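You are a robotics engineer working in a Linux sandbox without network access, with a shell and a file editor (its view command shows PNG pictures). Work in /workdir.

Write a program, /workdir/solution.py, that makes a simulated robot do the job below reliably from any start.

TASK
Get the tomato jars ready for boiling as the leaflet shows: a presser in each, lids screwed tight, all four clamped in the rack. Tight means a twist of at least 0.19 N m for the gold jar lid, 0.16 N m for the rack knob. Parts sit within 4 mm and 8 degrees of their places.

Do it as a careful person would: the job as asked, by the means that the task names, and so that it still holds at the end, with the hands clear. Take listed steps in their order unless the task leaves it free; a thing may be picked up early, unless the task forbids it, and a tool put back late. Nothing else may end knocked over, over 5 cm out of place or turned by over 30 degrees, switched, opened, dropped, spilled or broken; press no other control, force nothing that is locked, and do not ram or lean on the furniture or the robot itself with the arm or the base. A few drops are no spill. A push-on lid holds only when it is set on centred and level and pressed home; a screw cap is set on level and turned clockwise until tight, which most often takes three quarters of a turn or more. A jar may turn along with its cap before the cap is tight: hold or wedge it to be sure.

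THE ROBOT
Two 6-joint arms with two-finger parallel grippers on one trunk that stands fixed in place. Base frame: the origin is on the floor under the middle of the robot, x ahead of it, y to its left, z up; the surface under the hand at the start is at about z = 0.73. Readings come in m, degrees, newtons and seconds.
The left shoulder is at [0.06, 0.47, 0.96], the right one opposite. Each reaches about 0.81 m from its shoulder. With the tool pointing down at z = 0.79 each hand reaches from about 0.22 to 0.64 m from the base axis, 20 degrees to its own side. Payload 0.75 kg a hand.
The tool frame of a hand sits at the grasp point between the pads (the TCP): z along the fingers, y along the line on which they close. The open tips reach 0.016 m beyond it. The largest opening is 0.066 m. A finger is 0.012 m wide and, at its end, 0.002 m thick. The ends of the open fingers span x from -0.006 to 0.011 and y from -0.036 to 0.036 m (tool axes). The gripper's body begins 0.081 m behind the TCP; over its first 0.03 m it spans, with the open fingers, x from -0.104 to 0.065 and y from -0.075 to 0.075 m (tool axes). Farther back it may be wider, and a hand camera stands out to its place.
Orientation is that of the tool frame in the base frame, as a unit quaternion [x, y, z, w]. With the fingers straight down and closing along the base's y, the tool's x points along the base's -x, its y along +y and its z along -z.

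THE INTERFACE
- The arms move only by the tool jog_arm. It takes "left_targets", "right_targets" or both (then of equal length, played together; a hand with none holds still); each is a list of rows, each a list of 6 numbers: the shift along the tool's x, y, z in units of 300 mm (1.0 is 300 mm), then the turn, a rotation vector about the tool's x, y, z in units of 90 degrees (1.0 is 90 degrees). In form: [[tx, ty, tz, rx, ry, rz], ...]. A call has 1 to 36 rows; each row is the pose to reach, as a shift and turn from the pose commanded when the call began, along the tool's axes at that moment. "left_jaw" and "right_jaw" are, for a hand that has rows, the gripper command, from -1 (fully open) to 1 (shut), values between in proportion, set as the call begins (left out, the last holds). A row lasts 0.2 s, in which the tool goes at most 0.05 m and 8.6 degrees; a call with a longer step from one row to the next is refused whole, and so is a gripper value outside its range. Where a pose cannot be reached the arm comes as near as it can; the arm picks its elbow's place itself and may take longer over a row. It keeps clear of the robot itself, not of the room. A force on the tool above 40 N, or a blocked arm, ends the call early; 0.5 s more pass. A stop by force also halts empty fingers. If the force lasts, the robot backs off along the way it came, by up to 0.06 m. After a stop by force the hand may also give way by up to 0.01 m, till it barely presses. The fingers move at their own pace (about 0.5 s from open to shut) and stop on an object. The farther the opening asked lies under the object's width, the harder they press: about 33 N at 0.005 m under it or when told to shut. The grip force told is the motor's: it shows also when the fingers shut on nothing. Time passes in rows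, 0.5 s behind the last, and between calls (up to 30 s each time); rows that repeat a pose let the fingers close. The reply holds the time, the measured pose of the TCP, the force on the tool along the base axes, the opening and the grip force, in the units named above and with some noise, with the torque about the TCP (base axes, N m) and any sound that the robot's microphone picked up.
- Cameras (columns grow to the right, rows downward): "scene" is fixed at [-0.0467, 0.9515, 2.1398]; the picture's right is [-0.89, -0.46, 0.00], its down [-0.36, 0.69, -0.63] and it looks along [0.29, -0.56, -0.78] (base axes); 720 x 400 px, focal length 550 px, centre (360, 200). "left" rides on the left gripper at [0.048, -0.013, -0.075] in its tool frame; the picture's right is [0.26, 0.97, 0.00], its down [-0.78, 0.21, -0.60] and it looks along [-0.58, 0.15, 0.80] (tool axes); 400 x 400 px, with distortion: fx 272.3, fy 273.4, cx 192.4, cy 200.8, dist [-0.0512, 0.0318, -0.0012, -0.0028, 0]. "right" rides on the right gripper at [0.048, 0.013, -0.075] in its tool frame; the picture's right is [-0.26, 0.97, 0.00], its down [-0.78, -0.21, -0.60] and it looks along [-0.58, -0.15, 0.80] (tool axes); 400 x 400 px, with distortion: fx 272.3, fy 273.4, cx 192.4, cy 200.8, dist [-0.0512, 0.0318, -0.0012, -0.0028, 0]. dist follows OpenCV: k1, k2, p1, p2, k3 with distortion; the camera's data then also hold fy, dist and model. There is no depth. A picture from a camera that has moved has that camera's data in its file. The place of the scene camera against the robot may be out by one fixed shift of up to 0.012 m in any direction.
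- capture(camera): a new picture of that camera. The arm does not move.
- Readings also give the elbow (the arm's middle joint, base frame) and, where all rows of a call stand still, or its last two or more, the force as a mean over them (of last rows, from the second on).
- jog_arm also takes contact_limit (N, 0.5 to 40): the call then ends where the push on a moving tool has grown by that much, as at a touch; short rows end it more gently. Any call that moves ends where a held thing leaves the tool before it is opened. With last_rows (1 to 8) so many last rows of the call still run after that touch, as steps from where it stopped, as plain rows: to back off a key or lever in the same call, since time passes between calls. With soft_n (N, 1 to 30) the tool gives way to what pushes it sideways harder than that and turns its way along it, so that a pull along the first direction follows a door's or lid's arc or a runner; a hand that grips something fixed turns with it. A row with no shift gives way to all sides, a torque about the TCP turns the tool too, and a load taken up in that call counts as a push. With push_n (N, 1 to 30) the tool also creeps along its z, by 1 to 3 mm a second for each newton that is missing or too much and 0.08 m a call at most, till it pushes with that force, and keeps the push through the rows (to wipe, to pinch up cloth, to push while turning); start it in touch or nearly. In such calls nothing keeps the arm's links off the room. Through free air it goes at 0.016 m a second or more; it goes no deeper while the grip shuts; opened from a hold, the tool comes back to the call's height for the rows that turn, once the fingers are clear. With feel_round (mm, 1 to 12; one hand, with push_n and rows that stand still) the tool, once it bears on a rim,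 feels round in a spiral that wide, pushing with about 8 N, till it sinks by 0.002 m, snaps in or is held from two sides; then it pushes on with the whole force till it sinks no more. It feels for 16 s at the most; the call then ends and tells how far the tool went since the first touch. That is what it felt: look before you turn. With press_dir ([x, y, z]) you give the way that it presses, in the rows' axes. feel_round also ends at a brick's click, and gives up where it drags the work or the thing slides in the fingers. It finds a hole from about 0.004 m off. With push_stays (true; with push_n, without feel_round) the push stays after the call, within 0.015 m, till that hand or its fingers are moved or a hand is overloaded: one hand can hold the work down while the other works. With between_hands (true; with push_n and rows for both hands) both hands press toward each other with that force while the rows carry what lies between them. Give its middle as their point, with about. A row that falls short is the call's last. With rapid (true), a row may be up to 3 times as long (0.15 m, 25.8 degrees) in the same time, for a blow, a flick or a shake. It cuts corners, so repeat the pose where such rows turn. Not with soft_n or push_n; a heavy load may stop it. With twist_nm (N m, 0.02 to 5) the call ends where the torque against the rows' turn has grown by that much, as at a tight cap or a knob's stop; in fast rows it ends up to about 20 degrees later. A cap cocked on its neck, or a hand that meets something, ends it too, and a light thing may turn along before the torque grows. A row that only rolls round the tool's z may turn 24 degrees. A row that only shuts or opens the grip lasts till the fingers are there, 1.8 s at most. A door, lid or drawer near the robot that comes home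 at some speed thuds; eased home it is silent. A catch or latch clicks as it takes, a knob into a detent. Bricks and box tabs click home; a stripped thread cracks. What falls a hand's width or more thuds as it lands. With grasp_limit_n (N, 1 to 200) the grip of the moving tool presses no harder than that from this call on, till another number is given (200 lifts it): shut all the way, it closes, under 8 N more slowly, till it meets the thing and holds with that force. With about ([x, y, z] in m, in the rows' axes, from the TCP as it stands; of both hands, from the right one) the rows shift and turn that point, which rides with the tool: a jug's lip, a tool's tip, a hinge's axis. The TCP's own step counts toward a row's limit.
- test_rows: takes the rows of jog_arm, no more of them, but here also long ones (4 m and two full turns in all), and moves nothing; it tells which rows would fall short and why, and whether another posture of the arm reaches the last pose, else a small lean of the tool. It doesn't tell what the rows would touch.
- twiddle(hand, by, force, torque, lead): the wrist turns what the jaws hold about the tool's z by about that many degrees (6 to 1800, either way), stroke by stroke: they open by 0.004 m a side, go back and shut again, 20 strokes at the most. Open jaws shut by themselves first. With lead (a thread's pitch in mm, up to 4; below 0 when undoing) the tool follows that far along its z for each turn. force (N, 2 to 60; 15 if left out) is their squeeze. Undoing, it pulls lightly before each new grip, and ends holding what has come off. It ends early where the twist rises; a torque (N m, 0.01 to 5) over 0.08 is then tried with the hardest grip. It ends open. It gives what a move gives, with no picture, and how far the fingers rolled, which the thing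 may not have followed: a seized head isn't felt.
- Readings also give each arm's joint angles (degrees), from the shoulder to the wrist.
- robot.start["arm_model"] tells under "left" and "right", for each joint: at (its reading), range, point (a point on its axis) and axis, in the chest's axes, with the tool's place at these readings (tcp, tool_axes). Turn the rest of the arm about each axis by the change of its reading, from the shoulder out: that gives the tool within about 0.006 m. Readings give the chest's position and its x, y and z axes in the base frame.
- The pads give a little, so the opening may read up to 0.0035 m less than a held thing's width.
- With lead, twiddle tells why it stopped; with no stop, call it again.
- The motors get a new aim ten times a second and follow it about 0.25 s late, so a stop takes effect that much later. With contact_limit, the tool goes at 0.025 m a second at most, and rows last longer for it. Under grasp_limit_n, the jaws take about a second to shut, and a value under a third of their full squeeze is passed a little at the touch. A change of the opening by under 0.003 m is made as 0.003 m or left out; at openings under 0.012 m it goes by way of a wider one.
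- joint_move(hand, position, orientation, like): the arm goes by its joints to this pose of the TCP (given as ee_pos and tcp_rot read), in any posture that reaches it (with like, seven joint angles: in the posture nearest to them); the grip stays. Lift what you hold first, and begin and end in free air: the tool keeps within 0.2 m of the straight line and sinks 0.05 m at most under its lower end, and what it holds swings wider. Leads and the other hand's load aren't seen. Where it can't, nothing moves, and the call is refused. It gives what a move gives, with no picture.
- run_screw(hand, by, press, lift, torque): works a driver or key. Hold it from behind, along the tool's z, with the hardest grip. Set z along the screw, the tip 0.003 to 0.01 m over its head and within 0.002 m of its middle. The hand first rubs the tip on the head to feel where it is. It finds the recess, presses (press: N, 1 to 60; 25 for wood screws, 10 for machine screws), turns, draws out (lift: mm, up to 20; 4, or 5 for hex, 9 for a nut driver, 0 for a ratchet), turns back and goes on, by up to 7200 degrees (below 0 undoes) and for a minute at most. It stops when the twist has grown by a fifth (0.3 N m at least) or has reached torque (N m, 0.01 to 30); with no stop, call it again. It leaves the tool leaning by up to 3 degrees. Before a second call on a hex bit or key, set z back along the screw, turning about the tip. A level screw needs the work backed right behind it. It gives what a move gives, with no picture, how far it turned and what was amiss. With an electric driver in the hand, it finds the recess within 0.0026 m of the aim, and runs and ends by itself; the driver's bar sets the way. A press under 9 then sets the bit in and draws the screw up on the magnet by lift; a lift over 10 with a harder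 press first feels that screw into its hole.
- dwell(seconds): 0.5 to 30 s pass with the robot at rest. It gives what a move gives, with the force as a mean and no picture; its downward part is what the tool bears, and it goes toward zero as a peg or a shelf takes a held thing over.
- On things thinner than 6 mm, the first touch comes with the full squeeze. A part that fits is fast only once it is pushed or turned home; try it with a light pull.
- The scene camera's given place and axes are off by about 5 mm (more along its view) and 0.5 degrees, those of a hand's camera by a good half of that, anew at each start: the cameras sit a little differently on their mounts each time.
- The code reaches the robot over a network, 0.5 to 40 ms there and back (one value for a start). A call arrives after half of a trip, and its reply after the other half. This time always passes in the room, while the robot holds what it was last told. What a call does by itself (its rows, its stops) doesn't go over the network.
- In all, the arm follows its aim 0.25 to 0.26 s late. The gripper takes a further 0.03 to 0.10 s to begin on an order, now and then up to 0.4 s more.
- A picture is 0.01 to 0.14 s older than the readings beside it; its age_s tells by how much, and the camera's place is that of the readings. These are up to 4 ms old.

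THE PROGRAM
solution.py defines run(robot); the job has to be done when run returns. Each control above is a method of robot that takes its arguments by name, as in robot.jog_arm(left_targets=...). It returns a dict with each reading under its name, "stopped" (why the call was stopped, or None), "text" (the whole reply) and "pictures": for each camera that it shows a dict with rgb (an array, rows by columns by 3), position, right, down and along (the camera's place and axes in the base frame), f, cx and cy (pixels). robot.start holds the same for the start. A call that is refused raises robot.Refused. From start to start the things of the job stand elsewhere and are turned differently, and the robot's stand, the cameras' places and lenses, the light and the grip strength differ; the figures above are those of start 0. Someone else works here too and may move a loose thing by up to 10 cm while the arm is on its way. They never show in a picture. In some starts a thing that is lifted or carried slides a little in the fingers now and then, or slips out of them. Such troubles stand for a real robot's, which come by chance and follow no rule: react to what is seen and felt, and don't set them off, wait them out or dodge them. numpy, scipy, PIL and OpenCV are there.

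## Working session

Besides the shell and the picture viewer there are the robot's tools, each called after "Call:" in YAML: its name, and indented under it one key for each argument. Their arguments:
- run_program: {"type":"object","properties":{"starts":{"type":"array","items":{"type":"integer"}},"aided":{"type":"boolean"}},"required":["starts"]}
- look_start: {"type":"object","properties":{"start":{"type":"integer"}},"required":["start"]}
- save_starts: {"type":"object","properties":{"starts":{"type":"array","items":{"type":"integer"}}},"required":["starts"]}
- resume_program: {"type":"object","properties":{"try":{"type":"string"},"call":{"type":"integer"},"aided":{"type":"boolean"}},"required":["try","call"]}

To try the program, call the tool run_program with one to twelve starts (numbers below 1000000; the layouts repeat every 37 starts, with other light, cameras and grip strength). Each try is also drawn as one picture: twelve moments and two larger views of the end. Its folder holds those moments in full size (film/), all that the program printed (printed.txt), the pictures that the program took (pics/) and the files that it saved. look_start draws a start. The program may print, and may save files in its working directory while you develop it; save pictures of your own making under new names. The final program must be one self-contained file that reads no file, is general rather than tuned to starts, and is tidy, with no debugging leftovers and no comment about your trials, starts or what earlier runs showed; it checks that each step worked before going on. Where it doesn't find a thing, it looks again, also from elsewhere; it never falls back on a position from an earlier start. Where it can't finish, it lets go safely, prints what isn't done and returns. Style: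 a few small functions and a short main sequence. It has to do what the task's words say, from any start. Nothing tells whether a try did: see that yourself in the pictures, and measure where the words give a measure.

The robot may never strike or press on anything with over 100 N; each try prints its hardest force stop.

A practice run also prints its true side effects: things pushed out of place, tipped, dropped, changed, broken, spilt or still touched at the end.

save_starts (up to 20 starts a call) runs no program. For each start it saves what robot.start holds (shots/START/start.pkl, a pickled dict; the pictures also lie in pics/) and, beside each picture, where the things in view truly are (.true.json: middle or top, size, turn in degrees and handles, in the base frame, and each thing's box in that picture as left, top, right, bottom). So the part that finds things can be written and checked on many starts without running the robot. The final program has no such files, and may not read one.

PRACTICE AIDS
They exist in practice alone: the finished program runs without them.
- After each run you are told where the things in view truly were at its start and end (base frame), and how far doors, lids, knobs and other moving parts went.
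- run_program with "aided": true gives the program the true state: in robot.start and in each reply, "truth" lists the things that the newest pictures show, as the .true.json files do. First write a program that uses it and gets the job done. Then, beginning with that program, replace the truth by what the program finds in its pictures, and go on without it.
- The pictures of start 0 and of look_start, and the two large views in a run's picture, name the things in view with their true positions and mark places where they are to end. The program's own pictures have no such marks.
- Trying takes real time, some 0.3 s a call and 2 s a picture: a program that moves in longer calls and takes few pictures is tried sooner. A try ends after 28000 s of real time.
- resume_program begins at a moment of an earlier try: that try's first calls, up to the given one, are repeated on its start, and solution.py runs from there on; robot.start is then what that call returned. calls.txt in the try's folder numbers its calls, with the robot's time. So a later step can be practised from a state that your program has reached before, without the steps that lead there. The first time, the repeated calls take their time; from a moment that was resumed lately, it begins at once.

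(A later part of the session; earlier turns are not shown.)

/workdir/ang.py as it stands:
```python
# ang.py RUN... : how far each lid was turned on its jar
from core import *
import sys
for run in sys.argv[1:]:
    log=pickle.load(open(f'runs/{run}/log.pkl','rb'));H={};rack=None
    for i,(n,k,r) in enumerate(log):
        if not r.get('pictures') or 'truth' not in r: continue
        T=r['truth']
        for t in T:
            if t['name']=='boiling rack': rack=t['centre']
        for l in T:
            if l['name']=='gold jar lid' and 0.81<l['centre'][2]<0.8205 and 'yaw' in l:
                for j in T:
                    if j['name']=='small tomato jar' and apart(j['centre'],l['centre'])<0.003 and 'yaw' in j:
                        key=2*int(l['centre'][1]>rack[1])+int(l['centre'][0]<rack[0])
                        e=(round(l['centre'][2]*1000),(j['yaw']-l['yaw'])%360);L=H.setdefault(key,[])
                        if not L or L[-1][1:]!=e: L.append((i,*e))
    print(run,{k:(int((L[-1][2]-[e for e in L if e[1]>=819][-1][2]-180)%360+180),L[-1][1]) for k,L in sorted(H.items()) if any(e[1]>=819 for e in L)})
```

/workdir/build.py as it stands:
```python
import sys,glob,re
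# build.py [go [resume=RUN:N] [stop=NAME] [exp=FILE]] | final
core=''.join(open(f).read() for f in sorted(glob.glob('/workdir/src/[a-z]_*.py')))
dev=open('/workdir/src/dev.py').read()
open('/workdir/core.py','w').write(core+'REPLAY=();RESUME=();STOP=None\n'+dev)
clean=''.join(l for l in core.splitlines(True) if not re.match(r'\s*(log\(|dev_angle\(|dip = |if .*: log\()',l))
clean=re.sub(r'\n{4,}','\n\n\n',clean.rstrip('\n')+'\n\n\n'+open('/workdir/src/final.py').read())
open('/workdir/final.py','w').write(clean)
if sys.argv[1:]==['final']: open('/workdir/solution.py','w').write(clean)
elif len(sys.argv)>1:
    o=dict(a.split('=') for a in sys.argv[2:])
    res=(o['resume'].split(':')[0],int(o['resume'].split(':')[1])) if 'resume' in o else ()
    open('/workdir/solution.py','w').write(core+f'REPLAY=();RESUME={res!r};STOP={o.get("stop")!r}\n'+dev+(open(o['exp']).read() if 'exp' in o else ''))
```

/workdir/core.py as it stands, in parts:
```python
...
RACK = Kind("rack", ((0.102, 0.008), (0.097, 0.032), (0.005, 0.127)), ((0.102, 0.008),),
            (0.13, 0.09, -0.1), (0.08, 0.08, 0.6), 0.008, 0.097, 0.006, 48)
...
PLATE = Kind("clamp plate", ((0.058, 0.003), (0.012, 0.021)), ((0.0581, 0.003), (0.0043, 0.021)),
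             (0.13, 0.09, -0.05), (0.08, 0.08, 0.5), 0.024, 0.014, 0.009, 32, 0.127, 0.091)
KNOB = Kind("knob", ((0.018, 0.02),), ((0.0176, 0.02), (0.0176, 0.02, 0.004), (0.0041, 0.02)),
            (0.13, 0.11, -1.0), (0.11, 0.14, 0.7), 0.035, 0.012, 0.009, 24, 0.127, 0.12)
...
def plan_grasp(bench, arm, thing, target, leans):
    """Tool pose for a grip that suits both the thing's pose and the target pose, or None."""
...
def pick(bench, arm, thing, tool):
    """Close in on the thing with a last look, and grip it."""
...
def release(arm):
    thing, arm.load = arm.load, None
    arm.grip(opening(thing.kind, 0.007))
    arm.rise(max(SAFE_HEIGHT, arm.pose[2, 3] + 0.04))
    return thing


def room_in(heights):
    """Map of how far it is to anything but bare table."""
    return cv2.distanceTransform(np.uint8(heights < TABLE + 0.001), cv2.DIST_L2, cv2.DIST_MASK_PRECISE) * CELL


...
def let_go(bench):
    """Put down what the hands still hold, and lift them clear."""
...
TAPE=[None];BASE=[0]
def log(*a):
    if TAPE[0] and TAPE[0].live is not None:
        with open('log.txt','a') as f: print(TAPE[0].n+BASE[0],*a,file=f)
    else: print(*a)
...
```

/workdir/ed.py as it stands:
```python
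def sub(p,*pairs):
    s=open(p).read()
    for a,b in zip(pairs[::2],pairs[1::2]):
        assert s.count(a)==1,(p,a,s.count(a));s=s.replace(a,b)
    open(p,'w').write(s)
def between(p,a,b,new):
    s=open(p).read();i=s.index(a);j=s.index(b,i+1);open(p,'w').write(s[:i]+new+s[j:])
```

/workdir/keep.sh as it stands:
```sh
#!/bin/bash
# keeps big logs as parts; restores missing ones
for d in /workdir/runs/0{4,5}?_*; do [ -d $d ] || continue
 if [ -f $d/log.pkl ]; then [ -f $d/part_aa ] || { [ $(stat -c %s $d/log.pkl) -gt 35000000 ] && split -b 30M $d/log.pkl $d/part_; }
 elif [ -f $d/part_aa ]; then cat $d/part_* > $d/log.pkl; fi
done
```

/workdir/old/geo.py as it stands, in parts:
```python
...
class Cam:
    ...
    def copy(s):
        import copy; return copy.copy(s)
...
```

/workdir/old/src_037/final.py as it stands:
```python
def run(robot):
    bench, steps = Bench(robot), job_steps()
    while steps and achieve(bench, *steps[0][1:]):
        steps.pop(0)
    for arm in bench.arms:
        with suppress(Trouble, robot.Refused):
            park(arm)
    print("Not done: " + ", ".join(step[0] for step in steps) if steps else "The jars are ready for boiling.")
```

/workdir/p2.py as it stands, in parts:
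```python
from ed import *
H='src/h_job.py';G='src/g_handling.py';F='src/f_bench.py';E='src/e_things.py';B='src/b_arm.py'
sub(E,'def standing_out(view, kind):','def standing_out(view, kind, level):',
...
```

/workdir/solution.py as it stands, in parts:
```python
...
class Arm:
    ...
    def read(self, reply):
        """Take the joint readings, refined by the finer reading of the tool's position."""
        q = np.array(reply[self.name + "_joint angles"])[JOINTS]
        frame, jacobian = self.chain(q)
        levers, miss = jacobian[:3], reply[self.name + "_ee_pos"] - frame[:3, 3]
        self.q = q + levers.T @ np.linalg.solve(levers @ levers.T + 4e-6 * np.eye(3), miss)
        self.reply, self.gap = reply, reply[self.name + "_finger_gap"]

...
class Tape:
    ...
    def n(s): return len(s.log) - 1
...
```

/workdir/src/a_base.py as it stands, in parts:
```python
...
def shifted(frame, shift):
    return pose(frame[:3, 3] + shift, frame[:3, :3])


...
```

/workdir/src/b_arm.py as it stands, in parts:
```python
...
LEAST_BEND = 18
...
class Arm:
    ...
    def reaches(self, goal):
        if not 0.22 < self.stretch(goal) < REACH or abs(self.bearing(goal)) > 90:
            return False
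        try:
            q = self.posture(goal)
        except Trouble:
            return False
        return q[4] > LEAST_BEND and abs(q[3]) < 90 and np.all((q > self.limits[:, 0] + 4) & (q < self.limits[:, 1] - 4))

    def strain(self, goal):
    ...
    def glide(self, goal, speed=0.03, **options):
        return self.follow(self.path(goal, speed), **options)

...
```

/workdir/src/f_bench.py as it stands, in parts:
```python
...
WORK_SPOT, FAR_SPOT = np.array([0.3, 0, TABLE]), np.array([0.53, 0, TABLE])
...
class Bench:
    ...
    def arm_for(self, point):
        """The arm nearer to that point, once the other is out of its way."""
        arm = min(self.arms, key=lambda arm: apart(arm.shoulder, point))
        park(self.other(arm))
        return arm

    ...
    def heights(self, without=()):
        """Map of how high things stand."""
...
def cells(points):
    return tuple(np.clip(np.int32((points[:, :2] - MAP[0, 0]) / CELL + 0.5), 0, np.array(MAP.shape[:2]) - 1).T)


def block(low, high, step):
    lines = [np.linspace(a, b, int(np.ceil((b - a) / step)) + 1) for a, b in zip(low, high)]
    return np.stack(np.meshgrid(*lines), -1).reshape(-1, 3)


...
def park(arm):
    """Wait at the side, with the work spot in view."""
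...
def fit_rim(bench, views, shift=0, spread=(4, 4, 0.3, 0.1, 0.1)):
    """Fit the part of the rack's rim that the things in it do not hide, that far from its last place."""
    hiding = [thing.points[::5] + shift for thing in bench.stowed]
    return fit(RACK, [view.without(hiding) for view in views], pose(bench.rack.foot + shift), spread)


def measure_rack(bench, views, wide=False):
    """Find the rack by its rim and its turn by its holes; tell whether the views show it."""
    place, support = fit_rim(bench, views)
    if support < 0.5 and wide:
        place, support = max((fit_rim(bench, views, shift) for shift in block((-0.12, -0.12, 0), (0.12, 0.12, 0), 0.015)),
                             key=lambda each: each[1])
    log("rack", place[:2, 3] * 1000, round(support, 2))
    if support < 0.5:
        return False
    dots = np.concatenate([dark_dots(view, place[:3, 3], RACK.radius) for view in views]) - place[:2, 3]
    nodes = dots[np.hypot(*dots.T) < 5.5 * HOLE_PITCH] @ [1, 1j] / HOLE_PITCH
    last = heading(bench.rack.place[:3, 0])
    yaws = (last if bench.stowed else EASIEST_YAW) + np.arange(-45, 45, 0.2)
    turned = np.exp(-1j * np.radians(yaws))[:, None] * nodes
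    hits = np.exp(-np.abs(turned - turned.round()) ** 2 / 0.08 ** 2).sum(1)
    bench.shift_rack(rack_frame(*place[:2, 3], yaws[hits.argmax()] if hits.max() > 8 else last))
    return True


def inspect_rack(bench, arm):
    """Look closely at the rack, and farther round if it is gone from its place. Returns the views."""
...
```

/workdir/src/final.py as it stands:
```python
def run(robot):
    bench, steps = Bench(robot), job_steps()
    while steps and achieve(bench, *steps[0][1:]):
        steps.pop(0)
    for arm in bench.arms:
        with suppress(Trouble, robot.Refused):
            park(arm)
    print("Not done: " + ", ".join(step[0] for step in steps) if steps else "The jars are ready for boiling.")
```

Call:
run_program:
  starts: [7,59,53,57,63,42,45,51]
  aided: true

```text
start 7: the program ran to its end; ended at 2016 s after 1118 calls; force stops 1, the hardest at 40 N; side effects: none; picture: runs/044_start7/film.png
truly, at the start (base frame, m): boiling rack middle [0.42, -0.098, 0.794], turned 180.0 degrees; small tomato jar middle [0.464, 0.08, 0.779], turned -90.0 degrees; jar presser middle [0.373, 0.067, 0.746], turned -143.0 degrees; small tomato jar middle [0.5, 0.251, 0.779], turned 179.0 degrees; jar presser middle [0.391, 0.131, 0.746], turned -90.0 degrees; small tomato jar middle [0.578, 0.07, 0.779], turned 56.0 degrees; jar presser middle [0.278, 0.279, 0.738], turned -92.0 degrees; small tomato jar middle [0.602, 0.201, 0.779], turned -17.0 degrees; jar presser middle [0.273, 0.17, 0.738], turned -64.0 degrees; clamp plate middle [0.594, -0.3, 0.748], turned -90.0 degrees; gold jar lid middle [0.405, -0.27, 0.744], turned -90.0 degrees; gold jar lid middle [0.262, -0.326, 0.736], turned -141.0 degrees; gold jar lid middle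 [0.487, -0.27, 0.744], turned -90.0 degrees; gold jar lid middle [0.536, -0.456, 0.744], turned 169.0 degrees; rack knob middle [0.465, -0.44, 0.748], turned -90.0 degrees; tomato jar board middle [0.504, 0.165, 0.734], turned -90.0 degrees
truly, at the end (base frame, m): boiling rack middle [0.291, -0.044, 0.794], turned 179.0 degrees; small tomato jar middle [0.243, -0.088, 0.778], turned 172.0 degrees; jar presser middle [0.249, 0.003, 0.807], turned 111.0 degrees; small tomato jar middle [0.336, -0.089, 0.778], turned -154.0 degrees; jar presser middle [0.335, 0.003, 0.807], turned 106.0 degrees; small tomato jar middle [0.248, 0.003, 0.778], turned -139.0 degrees; small tomato jar middle [0.336, 0.002, 0.778], turned 132.0 degrees; clamp plate middle [0.291, -0.043, 0.832], turned -43.0 degrees; gold jar lid middle [0.243, -0.088, 0.815], turned 178.0 degrees; gold jar lid middle [0.336, -0.089, 0.815], turned 115.0 degrees; gold jar lid middle [0.336, 0.002, 0.815], turned 154.0 degrees; gold jar lid middle [0.248, 0.003, 0.815], turned 127.0 degrees; rack knob middle [0.291, -0.044, 0.852], turned 9.0 degrees; tomato jar board middle [0.504, 0.165, 0.734], turned -90.0 degrees; jar lid board middle [0.515, -0.355, 0.734], turned -90.0 degrees; orange t-shirt middle [0.627, 0.458, 0.767], its own corners (two of the hem, then the upper outer ends) [[0.559, 0.456, 0.738], [0.615, 0.46, 0.737], [0.659, 0.363, 0.737], [0.572, 0.535, 0.737]], the middle of its top edge [0.73, 0.447, 0.738], 21% lying open
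Lid 1 is tight at 0.29 N m.
Lid 2 is tight at 0.25 N m.
Lid 3 is tight at 0.27 N m.
Lid 4 is tight at 0.25 N m.
Trouble: a knob does not go into its seat
The knob is tight at 0.27 N m.

start 59: the program ran to its end; ended at 1995 s after 1117 calls; force stops 2, the hardest at 41 N; side effects: none; picture: runs/044_start59/film.png
truly, at the start (base frame, m): boiling rack middle [0.516, -0.097, 0.794], turned -90.0 degrees; small tomato jar middle [0.452, 0.096, 0.779], turned 68.0 degrees; jar presser middle [0.534, 0.207, 0.746], turned -140.0 degrees; small tomato jar middle [0.619, 0.26, 0.779], turned 78.0 degrees; jar presser middle [0.335, 0.169, 0.738], turned -158.0 degrees; small tomato jar middle [0.668, 0.083, 0.779], turned -147.0 degrees; jar presser middle [0.455, 0.268, 0.746], turned -35.0 degrees; small tomato jar middle [0.542, 0.103, 0.779], turned 10.0 degrees; jar presser middle [0.375, 0.245, 0.738], turned 59.0 degrees; clamp plate middle [0.682, -0.427, 0.748], turned -21.0 degrees; gold jar lid middle [0.321, -0.278, 0.736], turned -67.0 degrees; gold jar lid middle [0.467, -0.365, 0.744], turned -92.0 degrees; gold jar lid middle [0.675, -0.289, 0.744], turned -133.0 degrees; gold jar lid middle [0.564, -0.283, 0.744], turned 84.0 degrees; rack knob middle [0.52, -0.447, 0.748], turned -92.0 degrees; tomato jar board middle [0.565, 0.165, 0.734], turned -90.0 degrees
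truly, at the end (base frame, m): boiling rack middle [0.306, -0.063, 0.794], turned -100.0 degrees; small tomato jar middle [0.344, -0.114, 0.778], turned -54.0 degrees; small tomato jar middle [0.252, -0.102, 0.778], turned -21.0 degrees; small tomato jar middle [0.268, -0.009, 0.778], turned 26.0 degrees; small tomato jar middle [0.36, -0.026, 0.778], turned -167.0 degrees; clamp plate middle [0.306, -0.062, 0.832], turned 20.0 degrees; gold jar lid middle [0.344, -0.114, 0.815], turned -158.0 degrees; gold jar lid middle [0.252, -0.102, 0.815], turned -167.0 degrees; gold jar lid middle [0.268, -0.009, 0.815], turned -174.0 degrees; gold jar lid middle [0.36, -0.026, 0.815], turned -11.0 degrees; rack knob middle [0.306, -0.063, 0.852], turned -31.0 degrees; tomato jar board middle [0.565, 0.165, 0.734], turned -90.0 degrees; jar lid board middle [0.573, -0.364, 0.734], turned -92.0 degrees
TEST spot
Trouble: a presser is no longer where it was
Lid 1 is tight at 0.26 N m.
Lid 2 is tight at 0.25 N m.
Lid 3 is tight at 0.27 N m.
Lid 4 is tight at 0.26 N m.
The knob is tight at 0.28 N m.

start 53: the program ran to its end; ended at 1882 s after 1047 calls; force stops 1, the hardest at 40 N; side effects: none; picture: runs/044_start53/film.png
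truly, at the start (base frame, m): boiling rack middle [0.527, -0.095, 0.794], turned -96.0 degrees; small tomato jar middle [0.525, 0.08, 0.779], turned -90.0 degrees; jar presser middle [0.437, 0.103, 0.746], turned -120.0 degrees; small tomato jar middle [0.546, 0.265, 0.779], turned 107.0 degrees; jar presser middle [0.345, 0.177, 0.738], turned -114.0 degrees; small tomato jar middle [0.615, 0.08, 0.779], turned -90.0 degrees; jar presser middle [0.452, 0.199, 0.746], turned -90.0 degrees; small tomato jar middle [0.649, 0.206, 0.779], turned -124.0 degrees; jar presser middle [0.379, 0.271, 0.738], turned 160.0 degrees; clamp plate middle [0.644, -0.3, 0.748], turned -90.0 degrees; gold jar lid middle [0.402, -0.435, 0.741], turned 85.0 degrees; gold jar lid middle [0.46, -0.334, 0.744], turned 148.0 degrees; gold jar lid middle [0.595, -0.45, 0.744], turned -174.0 degrees; gold jar lid middle [0.541, -0.36, 0.744], turned -90.0 degrees; rack knob middle [0.515, -0.44, 0.748], turned -90.0 degrees; tomato jar board middle [0.565, 0.165, 0.734], turned -90.0 degrees
truly, at the end (base frame, m): boiling rack middle [0.309, -0.058, 0.794], turned -95.0 degrees; small tomato jar middle [0.259, -0.099, 0.778], turned 170.0 degrees; small tomato jar middle [0.351, -0.106, 0.778], turned -4.0 degrees; small tomato jar middle [0.267, -0.007, 0.778], turned 84.0 degrees; small tomato jar middle [0.358, -0.014, 0.778], turned 68.0 degrees; clamp plate middle [0.31, -0.057, 0.832], turned -51.0 degrees; gold jar lid middle [0.351, -0.106, 0.815], turned 116.0 degrees; gold jar lid middle [0.259, -0.099, 0.815], turned 87.0 degrees; gold jar lid middle [0.267, -0.007, 0.815], turned 161.0 degrees; gold jar lid middle [0.358, -0.014, 0.815], turned -161.0 degrees; rack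 knob middle [0.309, -0.058, 0.852], turned -47.0 degrees; tomato jar board middle [0.565, 0.165, 0.734], turned -90.0 degrees; jar lid board middle [0.565, -0.355, 0.734], turned -90.0 degrees
TEST spot
Trouble: a lid is no longer where it was
Lid 1 is tight at 0.26 N m.
Lid 2 is tight at 0.22 N m.
Lid 3 is tight at 0.23 N m.
Lid 4 is tight at 0.28 N m.
The knob is tight at 0.35 N m.

start 57: the program ran to its end; ended at 1878 s after 1035 calls; force stops 0; side effects: none; picture: runs/044_start57/film.png
truly, at the start (base frame, m): boiling rack middle [0.433, -0.091, 0.794], turned -92.0 degrees; small tomato jar middle [0.475, 0.08, 0.779], turned -90.0 degrees; jar presser middle [0.402, 0.063, 0.746], turned -90.0 degrees; small tomato jar middle [0.559, 0.164, 0.779], turned 157.0 degrees; jar presser middle [0.386, 0.203, 0.746], turned 133.0 degrees; small tomato jar middle [0.606, 0.064, 0.779], turned -44.0 degrees; jar presser middle [0.301, 0.242, 0.738], turned -157.0 degrees; small tomato jar middle [0.527, 0.264, 0.779], turned 21.0 degrees; jar presser middle [0.402, 0.267, 0.746], turned -90.0 degrees; clamp plate middle [0.594, -0.3, 0.748], turned -90.0 degrees; gold jar lid middle [0.387, -0.481, 0.742], turned 24.0 degrees; gold jar lid middle [0.36, -0.371, 0.741], turned -85.0 degrees; gold jar lid middle [0.487, -0.27, 0.744], turned -90.0 degrees; gold jar lid middle [0.491, -0.36, 0.744], turned -90.0 degrees; rack knob middle [0.465, -0.44, 0.748], turned -90.0 degrees; jar lid board middle [0.515, -0.355, 0.734], turned -90.0 degrees
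truly, at the end (base frame, m): boiling rack middle [0.287, -0.021, 0.794], turned -91.0 degrees; small tomato jar middle [0.239, -0.068, 0.778], turned 126.0 degrees; small tomato jar middle [0.335, 0.024, 0.778], turned -19.0 degrees; small tomato jar middle [0.243, 0.026, 0.778], turned 125.0 degrees; small tomato jar middle [0.331, -0.066, 0.778], turned 121.0 degrees; clamp plate middle [0.287, -0.02, 0.832], turned -44.0 degrees; gold jar lid middle [0.239, -0.068, 0.815], turned -84.0 degrees; gold jar lid middle [0.331, -0.066, 0.815], turned -151.0 degrees; gold jar lid middle [0.243, 0.026, 0.815], turned -153.0 degrees; gold jar lid middle [0.335, 0.024, 0.815], turned -163.0 degrees; rack knob middle [0.287, -0.021, 0.852], turned -35.0 degrees; jar lid board middle [0.515, -0.355, 0.734], turned -90.0 degrees; tomato jar board middle [0.515, 0.165, 0.734], turned -90.0 degrees; orange t-shirt middle [0.627, 0.458, 0.767], its own corners (two of the hem, then the upper outer ends) [[0.559, 0.456, 0.738], [0.615, 0.46, 0.737], [0.659, 0.363, 0.737], [0.572, 0.535, 0.737]], the middle of its top edge [0.73, 0.447, 0.738], 21% lying open
Lid 1 is tight at 0.30 N m.
Lid 2 is tight at 0.29 N m.
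Lid 3 is tight at 0.32 N m.
Lid 4 is tight at 0.29 N m.
The knob is tight at 0.26 N m.

start 63: the program ran to its end; ended at 1889 s after 1060 calls; force stops 1, the hardest at 40 N; side effects: none; picture: runs/044_start63/film.png
truly, at the start (base frame, m): boiling rack middle [0.486, -0.044, 0.794], turned -84.0 degrees; small tomato jar middle [0.519, 0.129, 0.779], turned 116.0 degrees; jar presser middle [0.493, 0.215, 0.746], turned 169.0 degrees; small tomato jar middle [0.619, 0.141, 0.779], turned -89.0 degrees; jar presser middle [0.402, 0.181, 0.746], turned -90.0 degrees; small tomato jar middle [0.586, 0.32, 0.779], turned 108.0 degrees; jar presser middle [0.27, 0.213, 0.738], turned 17.0 degrees; small tomato jar middle [0.565, 0.23, 0.779], turned -90.0 degrees; jar presser middle [0.294, 0.295, 0.738], turned 67.0 degrees; clamp plate middle [0.609, -0.369, 0.748], turned 115.0 degrees; gold jar lid middle [0.405, -0.22, 0.744], turned -90.0 degrees; gold jar lid middle [0.366, -0.353, 0.742], turned -163.0 degrees; gold jar lid middle [0.487, -0.22, 0.744], turned -90.0 degrees; gold jar lid middle [0.61, -0.225, 0.744], turned 147.0 degrees; rack knob middle [0.465, -0.39, 0.748], turned -90.0 degrees; tomato jar board middle [0.515, 0.215, 0.734], turned -90.0 degrees
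truly, at the end (base frame, m): boiling rack middle [0.294, 0.003, 0.794], turned -94.0 degrees; small tomato jar middle [0.341, 0.047, 0.778], turned -117.0 degrees; small tomato jar middle [0.252, 0.052, 0.778], turned 79.0 degrees; small tomato jar middle [0.336, -0.044, 0.778], turned 63.0 degrees; small tomato jar middle [0.244, -0.038, 0.778], turned 164.0 degrees; clamp plate middle [0.294, 0.004, 0.832], turned 171.0 degrees; gold jar lid middle [0.244, -0.038, 0.815], turned 168.0 degrees; gold jar lid middle [0.336, -0.044, 0.815], turned 135.0 degrees; gold jar lid middle [0.341, 0.047, 0.815], turned 127.0 degrees; gold jar lid middle [0.252, 0.052, 0.815], turned 88.0 degrees; rack knob middle [0.294, 0.003, 0.852], turned -31.0 degrees; tomato jar board middle [0.515, 0.215, 0.734], turned -90.0 degrees; jar lid board middle [0.515, -0.305, 0.734], turned -90.0 degrees
Lid 1 is tight at 0.25 N m.
Lid 2 is tight at 0.26 N m.
Lid 3 is tight at 0.25 N m.
Lid 4 is tight at 0.26 N m.
The knob is tight at 0.26 N m.

start 42: the program ran to its end; ended at 1949 s after 1104 calls; force stops 3, the hardest at 45 N; side effects: none; picture: runs/044_start42/film.png
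truly, at the start (base frame, m): boiling rack middle [0.51, -0.093, 0.794], turned -92.0 degrees; small tomato jar middle [0.634, 0.257, 0.779], turned -9.0 degrees; jar presser middle [0.547, 0.082, 0.746], turned -174.0 degrees; small tomato jar middle [0.553, 0.166, 0.779], turned 77.0 degrees; jar presser middle [0.353, 0.283, 0.738], turned 161.0 degrees; small tomato jar middle [0.671, 0.098, 0.779], turned -11.0 degrees; jar presser middle [0.452, 0.199, 0.746], turned -90.0 degrees; small tomato jar middle [0.409, 0.123, 0.776], turned -125.0 degrees; jar presser middle [0.429, 0.281, 0.746], turned 174.0 degrees; clamp plate middle [0.641, -0.335, 0.748], turned 89.0 degrees; gold jar lid middle [0.455, -0.27, 0.744], turned -90.0 degrees; gold jar lid middle [0.404, -0.392, 0.741], turned -52.0 degrees; gold jar lid middle [0.537, -0.27, 0.744], turned -90.0 degrees; gold jar lid middle [0.583, -0.451, 0.744], turned 94.0 degrees; rack knob middle [0.515, -0.44, 0.748], turned -90.0 degrees; tomato jar board middle [0.565, 0.165, 0.734], turned -90.0 degrees
truly, at the end (base frame, m): boiling rack middle [0.303, -0.066, 0.794], turned -103.0 degrees; small tomato jar middle [0.359, -0.033, 0.778], turned 155.0 degrees; small tomato jar middle [0.247, -0.099, 0.778], turned -45.0 degrees; small tomato jar middle [0.268, -0.009, 0.778], turned 136.0 degrees; small tomato jar middle [0.338, -0.123, 0.778], turned 101.0 degrees; clamp plate middle [0.304, -0.065, 0.832], turned 127.0 degrees; gold jar lid middle [0.247, -0.099, 0.815], turned -172.0 degrees; gold jar lid middle [0.338, -0.123, 0.815], turned -119.0 degrees; gold jar lid middle [0.359, -0.033, 0.815], turned 156.0 degrees; gold jar lid middle [0.268, -0.009, 0.815], turned 35.0 degrees;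 rack knob middle [0.303, -0.066, 0.852], turned -28.0 degrees; tomato jar board middle [0.565, 0.165, 0.734], turned -90.0 degrees; jar lid board middle [0.565, -0.355, 0.734], turned -90.0 degrees
TEST spot
Lid 1 is tight at 0.26 N m.
Lid 2 is tight at 0.24 N m.
Lid 3 is tight at 0.26 N m.
Lid 4 is tight at 0.24 N m.
The knob is tight at 0.33 N m.

start 45: the program ran to its end; ended at 1891 s after 1046 calls; force stops 0; side effects: none; picture: runs/044_start45/film.png
truly, at the start (base frame, m): boiling rack middle [0.533, -0.042, 0.794], turned -90.0 degrees; small tomato jar middle [0.613, 0.315, 0.779], turned -84.0 degrees; jar presser middle [0.533, 0.172, 0.746], turned 95.0 degrees; small tomato jar middle [0.521, 0.256, 0.779], turned -105.0 degrees; jar presser middle [0.35, 0.316, 0.738], turned -38.0 degrees; small tomato jar middle [0.603, 0.199, 0.779], turned 95.0 degrees; jar presser middle [0.439, 0.218, 0.746], turned 94.0 degrees; small tomato jar middle [0.694, 0.284, 0.779], turned 177.0 degrees; jar presser middle [0.345, 0.207, 0.738], turned -28.0 degrees; clamp plate middle [0.65, -0.276, 0.748], turned -94.0 degrees; gold jar lid middle [0.463, -0.234, 0.744], turned -94.0 degrees; gold jar lid middle [0.421, -0.333, 0.743], turned -171.0 degrees; gold jar lid middle [0.589, -0.417, 0.744], turned -56.0 degrees; gold jar lid middle [0.538, -0.32, 0.744], turned 41.0 degrees; rack knob middle [0.516, -0.399, 0.748], turned -6.0 degrees; orange t-shirt middle [0.677, 0.508, 0.767], its own corners (two of the hem, then the upper outer ends) [[0.609, 0.506, 0.738], [0.665, 0.51, 0.737], [0.71, 0.413, 0.737], [0.622, 0.585, 0.737]], the middle of its top edge [0.78, 0.497, 0.738], 21% lying open
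truly, at the end (base frame, m): boiling rack middle [0.288, 0.005, 0.794], turned -106.0 degrees; small tomato jar middle [0.231, -0.026, 0.778], turned -176.0 degrees; small tomato jar middle [0.319, -0.05, 0.778], turned -74.0 degrees; small tomato jar middle [0.346, 0.036, 0.778], turned -104.0 degrees; small tomato jar middle [0.257, 0.06, 0.778], turned -29.0 degrees; clamp plate middle [0.288, 0.005, 0.832], turned -46.0 degrees; gold jar lid middle [0.231, -0.026, 0.815], turned -141.0 degrees; gold jar lid middle [0.319, -0.05, 0.815], turned 106.0 degrees; gold jar lid middle [0.257, 0.06, 0.815], turned -117.0 degrees; gold jar lid middle [0.346, 0.036, 0.815], turned -37.0 degrees; rack knob middle [0.288, 0.005, 0.852], turned 54.0 degrees; tomato jar board middle [0.565, 0.215, 0.734], turned -90.0 degrees; jar lid board middle [0.567, -0.326, 0.734], turned -94.0 degrees
Lid 1 is tight at 0.27 N m.
Lid 2 is tight at 0.30 N m.
Lid 3 is tight at 0.23 N m.
Lid 4 is tight at 0.26 N m.
The knob is tight at 0.29 N m.

start 51: the program ran to its end; ended at 2116 s after 1137 calls; force stops 1, the hardest at 40 N; side effects: none; picture: runs/044_start51/film.png
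truly, at the start (base frame, m): boiling rack middle [0.53, -0.045, 0.794], turned -90.0 degrees; small tomato jar middle [0.52, 0.192, 0.779], turned 73.0 degrees; jar presser middle [0.506, 0.101, 0.746], turned -135.0 degrees; small tomato jar middle [0.592, 0.314, 0.779], turned -160.0 degrees; jar presser middle [0.365, 0.231, 0.738], turned 144.0 degrees; small tomato jar middle [0.634, 0.119, 0.779], turned 101.0 degrees; jar presser middle [0.328, 0.307, 0.738], turned -116.0 degrees; small tomato jar middle [0.72, 0.217, 0.776], turned -130.0 degrees; jar presser middle [0.452, 0.317, 0.746], turned -90.0 degrees; clamp plate middle [0.644, -0.25, 0.748], turned -90.0 degrees; gold jar lid middle [0.455, -0.22, 0.744], turned -90.0 degrees; gold jar lid middle [0.427, -0.328, 0.744], turned 85.0 degrees; gold jar lid middle [0.607, -0.399, 0.744], turned 127.0 degrees; gold jar lid middle [0.529, -0.289, 0.744], turned 13.0 degrees; rack knob middle [0.52, -0.364, 0.748], turned 64.0 degrees; tomato jar board middle [0.565, 0.215, 0.734], turned -90.0 degrees
truly, at the end (base frame, m): boiling rack middle [0.3, -0.003, 0.794], turned -61.0 degrees; small tomato jar middle [0.362, -0.022, 0.778], turned 15.0 degrees; small tomato jar middle [0.281, -0.064, 0.778], turned -86.0 degrees; small tomato jar middle [0.32, 0.059, 0.778], turned -85.0 degrees; small tomato jar middle [0.237, 0.016, 0.778], turned -35.0 degrees; clamp plate middle [0.301, -0.004, 0.832], turned -46.0 degrees; gold jar lid middle [0.281, -0.064, 0.815], turned 179.0 degrees; gold jar lid middle [0.362, -0.022, 0.815], turned -46.0 degrees; gold jar lid middle [0.237, 0.016, 0.815], turned -17.0 degrees; gold jar lid middle [0.32, 0.059, 0.815], turned -71.0 degrees; rack knob middle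 [0.3, -0.003, 0.852], turned 118.0 degrees; jar lid board middle [0.565, -0.305, 0.734], turned -90.0 degrees; tomato jar board middle [0.565, 0.215, 0.734], turned -90.0 degrees
Trouble: the rack is not where it was slid to
Lid 1 is tight at 0.28 N m.
Lid 2 is tight at 0.29 N m.
Lid 3 is tight at 0.24 N m.
Lid 4 is tight at 0.26 N m.
The knob is tight at 0.26 N m.
```

```bash
cd /workdir; bash keep.sh; python ang.py $(cd runs; ls -d 044_*); for s in 7 51; do echo "== $s"; grep -E "TROUBLE" -B8 -A2 runs/044_start$s/log.txt | cut -c1-150; done; grep -h "tight \[" runs/044_*/log.txt | cut -c1-220; grep -c caught runs/04[04]_*/log.txt | tr '\n' ' '; grep -h -B1 -A2 caught runs/04[024]_*/log.txt | cut -c1-100
```

```text
044_start42 {0: (360, 815), 1: (352, 815), 2: (350, 815), 3: (351, 815)}
044_start45 {0: (353, 815), 1: (354, 815), 2: (351, 815), 3: (350, 815)}
044_start51 {0: (355, 815), 1: (359, 815), 2: (351, 815), 3: (352, 815)}
044_start53 {0: (355, 815), 1: (354, 815), 2: (352, 815), 3: (350, 815)}
044_start57 {0: (359, 815), 1: (360, 815), 2: (354, 815), 3: (353, 815)}
044_start59 {0: (352, 815), 1: (352, 815), 2: (360, 815), 3: (355, 815)}
044_start63 {0: (352, 815), 1: (351, 815), 2: (351, 815), 3: (355, 815)}
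044_start7 {0: (354, 815), 1: (352, 815), 2: (352, 815), 3: (352, 815)}
== 7
800   plan [29.92  0.  ]
802   fit knob [ 464.47 -436.47  737.98] 0.0 0.83 0.91
805   gripped 34.6 [ 3.12 -0.02 10.25]
809   held [-0.8  -0.31  0.41 -0.17 -0.97 -0.  ] 0.81
810   watch [-0.01  1.2   0.17] 0.9
811   over [-0.51 -0.26 11.27]
812   caught [289.27 -37.35 854.63]
814   held [ 3.08 -0.3   0.12 -0.79 21.63 -0.  ] 0.76
814 TROUBLE a knob does not go into its seat
821   held [-0.07 -0.06  0.16 -0.18  0.01 -0.  ] 0.78
861 rack [287.94 -40.48] 0.85
== 51
74   plan [26.46 28.  ]
78 rack [535.42 -46.02] 0.6
82   gripped 7.4 [ 3.42 -0.03  5.72]
83   slid [357.71 -33.01 730.  ] [362.32 -42.1  727.28] [11.2, 10.4, -8.3]
84   slid [300.   0. 730.] [291.72  -0.45 732.63] [-3.3, -12.7, -2.8]
91 rack [288.47  -1.88] 0.19
97 rack [295.48  60.85] 0.8
101 rack [295.8   60.03] 0.79
101 TROUBLE the rack is not where it was slid to
137 rack [296.52  61.74] 0.75
137 survey [('c', 649, -249), ('j', 637, 120), ('j', 525, 192), ('j', 597, 313), ('j', 715, 218), ('l', 534, -287), ('l', 614, -398), ('l', 433, -327)
1097   tight [ 0.    0.04  0.04 -0.01  0.03  0.    0.01  0.03  0.05  0.09  0.06  0.04  0.1   0.11  0.33  0.27  0.38] [299.88 -66.25 863.93]
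1039   tight [ 0.    0.02  0.07  0.02  0.04 -0.01  0.02  0.01  0.01  0.05  0.04 -0.05  0.05  0.11  0.23  0.24  0.22  0.17  0.16  0.32  0.38] [293.61   6.13 865.28]
1130   tight [0.   0.06 0.02 0.02 0.02 0.02 0.06 0.03 0.03 0.07 0.04 0.06 0.04 0.09 0.23 0.28 0.26] [304.47  -3.7  864.56]
1040   tight [0.   0.1  0.08 0.07 0.07 0.04 0.03 0.01 0.04 0.06 0.07 0.05 0.06 0.09 0.09 0.32 0.36 0.35] [307.7  -57.59 864.9 ]
1028   tight [ 0.    0.03  0.03  0.02  0.    0.06  0.05  0.06  0.02  0.06 -0.01  0.05  0.04  0.04  0.16  0.21  0.18  0.25  0.26  0.27] [290.91 -17.45 865.79]
1110   tight [ 0.    0.   -0.02 -0.02 -0.03 -0.02 -0.02  0.06  0.    0.03  0.03  0.03  0.05  0.03  0.21  0.27  0.35] [304.34 -60.9  864.04]
1053   tight [0.   0.09 0.08 0.01 0.05 0.05 0.01 0.02 0.07 0.07 0.04 0.06 0.02 0.17 0.23 0.23 0.31] [292.13   3.26 864.48]
1111   tight [ 0.    0.01  0.03  0.03  0.07  0.03  0.03 -0.01  0.05 -0.   -0.    0.05  0.01  0.04  0.21  0.26  0.33] [287.45 -41.88 865.67]
runs/040_start1/log.txt:0 runs/040_start11/log.txt:0 runs/040_start13/log.txt:0 runs/040_start15/log.txt:0 runs/040_start16/log.txt:1 runs/040_start18/log.txt:0 runs/040_start19/log.txt:1 runs/040_start23/log.txt:1 runs/040_start3/log.txt:1 runs/040_start7/log.txt:0 runs/044_start42/log.txt:0 runs/044_start45/log.txt:0 runs/044_start51/log.txt:3 runs/044_start53/log.txt:0 runs/044_start57/log.txt:1 runs/044_start59/log.txt:1 runs/044_start63/log.txt:0 runs/044_start7/log.txt:1 825   over [ 0.3   0.38 39.82]
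826   caught [304.49   8.35 854.91]
828   held [ 0.69 -0.23 -0.9   0.85  2.42  0.  ] 0.81
829   down [0.5  0.14 0.23] [-2.9, -6.1, 8.2]
--
369   over [-0.24  0.56 12.07]
370   caught [342.86 -37.2  820.47]
372   held [ 4.1   0.69 -1.21  0.23 10.6  -0.  ] 0.67
372 TROUBLE a lid does not go into its seat
--
807   over [-0.14 -0.21 40.57]
808   caught [295.11   2.91 855.38]
810   held [ 0.78 -0.15 -0.81 -0.24  1.57  0.  ] 0.85
811   down [ 1.16 -0.29  1.08] [-0.8, -1.8, 10.8]
--
470   over [-0.4  -0.02  9.96]
471   caught [248.07  48.32 817.25]
473   held [ 0.77 -0.16 -2.05  0.    3.91 -0.  ] 0.99
473   down [2.62 2.95 1.82] [3.2, 8.6, 10.4]
--
214   over [ 0.42 -0.44 26.8 ]
215   caught [288.63 -64.65 759.54]
217   held [-4.69  0.55  1.46  0.01 -1.65  0.  ] 0.83
218   down [ 1.2   0.38 -0.3 ] [-4.1, 4.2, 16.6]
--
498   over [-0.38  0.62 10.91]
499   caught [325.24  60.33 818.37]
501   held [ 0.81 -0.04 -1.8   0.11  4.96 -0.  ] 0.99
501   down [2.8  6.47 2.54] [-0.8, -3.6, 11.7]
--
873   over [ 0.48  0.76 41.38]
874   caught [307.28  -1.58 855.66]
876   held [ 0.88  0.01 -0.81  0.61  3.85 -0.  ] 0.87
877   down [0.35 0.7  0.63] [-3.5, -7.5, 10.4]
--
771   over [-0.15  0.26 40.03]
772   caught [292.19 -15.66 855.3 ]
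774   held [ 0.27 -0.06 -0.49 -0.09  0.3   0.  ] 0.85
775   down [0.46 0.39 0.52] [-1.4, -2.7, 10.3]
--
858   over [-0.84 -0.73 38.08]
859   caught [306.83 -57.75 855.84]
861   held [ 1.52  0.1  -1.25 -0.53  7.02  0.  ] 0.92
862   down [-0.25 -0.2   0.19] [-1.6, -0.9, 10.8]
--
811   over [-0.51 -0.26 11.27]
812   caught [289.27 -37.35 854.63]
814   held [ 3.08 -0.3   0.12 -0.79 21.63 -0.  ] 0.76
814 TROUBLE a knob does not go into its seat
```

```bash
cd /workdir && python build.py final && wc -l solution.py && grep -nE "log\(|dev_|TEST|truth|open\(|pickle|dip" solution.py; awk 'length>120{print FILENAME": "FNR": "length}' solution.py; python - <<'E'
import ast,re
src=open('/workdir/solution.py').read();t=ast.parse(src)
names=[n.name for n in ast.walk(t) if isinstance(n,(ast.FunctionDef,ast.ClassDef))]+[x.id for n in t.body if isinstance(n,ast.Assign) for tg in n.targets for x in ast.walk(tg) if isinstance(x,ast.Name)]
print('unused',[n for n in names if len(re.findall(r'\b'+n+r'\b',src))<2])
for f in ast.walk(t):
    if isinstance(f,ast.FunctionDef):
        st={x.id for x in ast.walk(f) if isinstance(x,ast.Name) and isinstance(x.ctx,ast.Store)}|{a.arg for a in f.args.args}
        ld={x.id for x in ast.walk(f) if isinstance(x,ast.Name) and isinstance(x.ctx,ast.Load)}
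        if st-ld-{'_','self'}: print(f.name,st-ld-{'_'})
print(sorted([(f.end_lineno-f.lineno+1,f.name) for f in ast.walk(t) if isinstance(f,ast.FunctionDef)])[-6:],len(names))
import builtins,importlib.util
g={};exec(compile(src,'solution','exec'),g)
for f in t.body:
    if isinstance(f,(ast.FunctionDef,ast.ClassDef)):
        st={x.id for x in ast.walk(f) if isinstance(x,ast.Name) and isinstance(x.ctx,ast.Store)}|{x.arg for x in ast.walk(f) if isinstance(x,ast.arg)}|{x.name for x in ast.walk(f) if isinstance(x,(ast.FunctionDef,ast.ExceptHandler))}
        u={x.id for x in ast.walk(f) if isinstance(x,ast.Name)}-st-set(g)-set(dir(builtins))
        if u: print('undefined',f.name,u)
E
grep -n "#" solution.py | cut -c1-140
```

```text
1594 solution.py
450:    shade = np.log(np.abs(view.sample(view.rgb.mean(2).astype(np.float32), pixels, cv2.INTER_CUBIC)) + 10)
664:    red, green, blue = np.log(cv2.GaussianBlur(view.rgb.astype(np.float32), (0, 0), 1) + 4).transpose(2, 0, 1)
solution.py: 188: 121
solution.py: 963: 122
unused ['run']
[(21, 'tighten_lid'), (24, 'ground_heights'), (25, 'fetch_rack'), (26, 'pack'), (28, 'tighten_knob'), (33, 'fit')] 233
32:# ---------------------------------------------------------------- geometry
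86:# ---------------------------------------------------------------- arms
331:# ---------------------------------------------------------------- pictures
333:# Edges of a finger that stand out against the scene (mm, tool axes, y outward from the pad).
337:# Sections of a finger (z, x from and to, y from and to), and boxes round the rest of the hand.
436:# ---------------------------------------------------------------- the rack as a gauge
610:# ---------------------------------------------------------------- the loose things
616:    body: tuple         # radius and top of the cylinders that it is made of, the widest first
617:    rings: tuple        # radius and height (or heights, far and near) of the circles that show on it
618:    colour: tuple       # log red/green, log blue/green and log green, against the table's
619:    spread: tuple       # of that colour
620:    width: float        # of the part that is gripped
621:    grip_height: float  # of the middle of the grip
622:    grip_depth: float   # of that point along the fingers
623:    lean: int           # how far the hand may lean as it puts the thing in its seat
624:    entry: float = 0    # height of its foot over the table where it meets its seat
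625:    seat: float = 0     # and where it comes to rest
626:    wall: float = 0     # how far a wall of its colour shows below the first circle
814:# ---------------------------------------------------------------- what stands where
817:EASIEST_YAW = -15  # the cups are numbered so that the rack's turn is nearest to this
1098:# ---------------------------------------------------------------- picking and putting
1302:# ---------------------------------------------------------------- the steps of the job
```

```bash
cd /workdir && python - <<'E'
from ed import *
sub('src/b_arm.py','''        return q[4] > LEAST_BEND and abs(q[3]) < 90 and np.all((q > self.limits[:, 0] + 4) & (q < self.limits[:, 1] - 4))
''','''        low, high = self.limits.T
        return q[4] > LEAST_BEND and abs(q[3]) < 90 and np.all((q > low + 4) & (q < high - 4))
''')
sub('src/f_bench.py','''        place, support = max((fit_rim(bench, views, shift) for shift in block((-0.12, -0.12, 0), (0.12, 0.12, 0), 0.015)),
                             key=lambda each: each[1])
''','''        shifts = block((-0.12, -0.12, 0), (0.12, 0.12, 0), 0.015)
        place, support = max((fit_rim(bench, views, shift) for shift in shifts), key=lambda each: each[1])
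''')
E
cat > e16.py <<'E'

_achieve=achieve;RNG=[];COUNT=[0]
def achieve(bench,step,*details):
    global WORK_SPOT
    if not RNG:
        r=np.random.default_rng(int(abs(TAPE[0].start['left_ee_pos'][0])*1e4)+int(TAPE[0].start['pictures']['left']['rgb'].sum()%1000))
        RNG.extend([r,{int(r.integers(3,11)),int(r.integers(11,19)),int(r.integers(19,21))}])
    n=COUNT[0];COUNT[0]+=1
    if n in RNG[1]:
        r=RNG[0];old=bench.rack.place.copy()
        room=room_in(bench.heights([bench.rack,*bench.packed.values()]))
        for _ in range(3000):
            a=r.uniform(0,2*np.pi);d=r.uniform(.04,.1)*np.array([np.cos(a),np.sin(a),0]);spot=bench.rack.foot+d
            if room[cells(np.linspace(bench.rack.foot+d/3,spot,5))].min()>RACK.radius+0.001: break
        else: spot=None
        if spot is not None:
            try:
                arm=bench.arm_for(spot);inspect_rack(bench,arm)
                thing=bench.packed.get((KNOB,None)) or bench.packed.get((PLATE,None)) or bench.rack
                tool=plan_grasp(bench,arm,thing,thing.place,range(16,30,4))
                if tool is not None:
                    pick(bench,arm,thing,tool);arm.glide(shifted(arm.pose,d),speed=0.006);release(arm);park(arm)
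                    log('TEST shifted',n,d*1000);print('TEST shifted',n,d*1000)
            except Trouble as e: print('TEST failed',e);arm.load=None;let_go(bench)
    return _achieve(bench,step,*details)
E
python build.py go exp=e16.py
```

```text
(no output)
```

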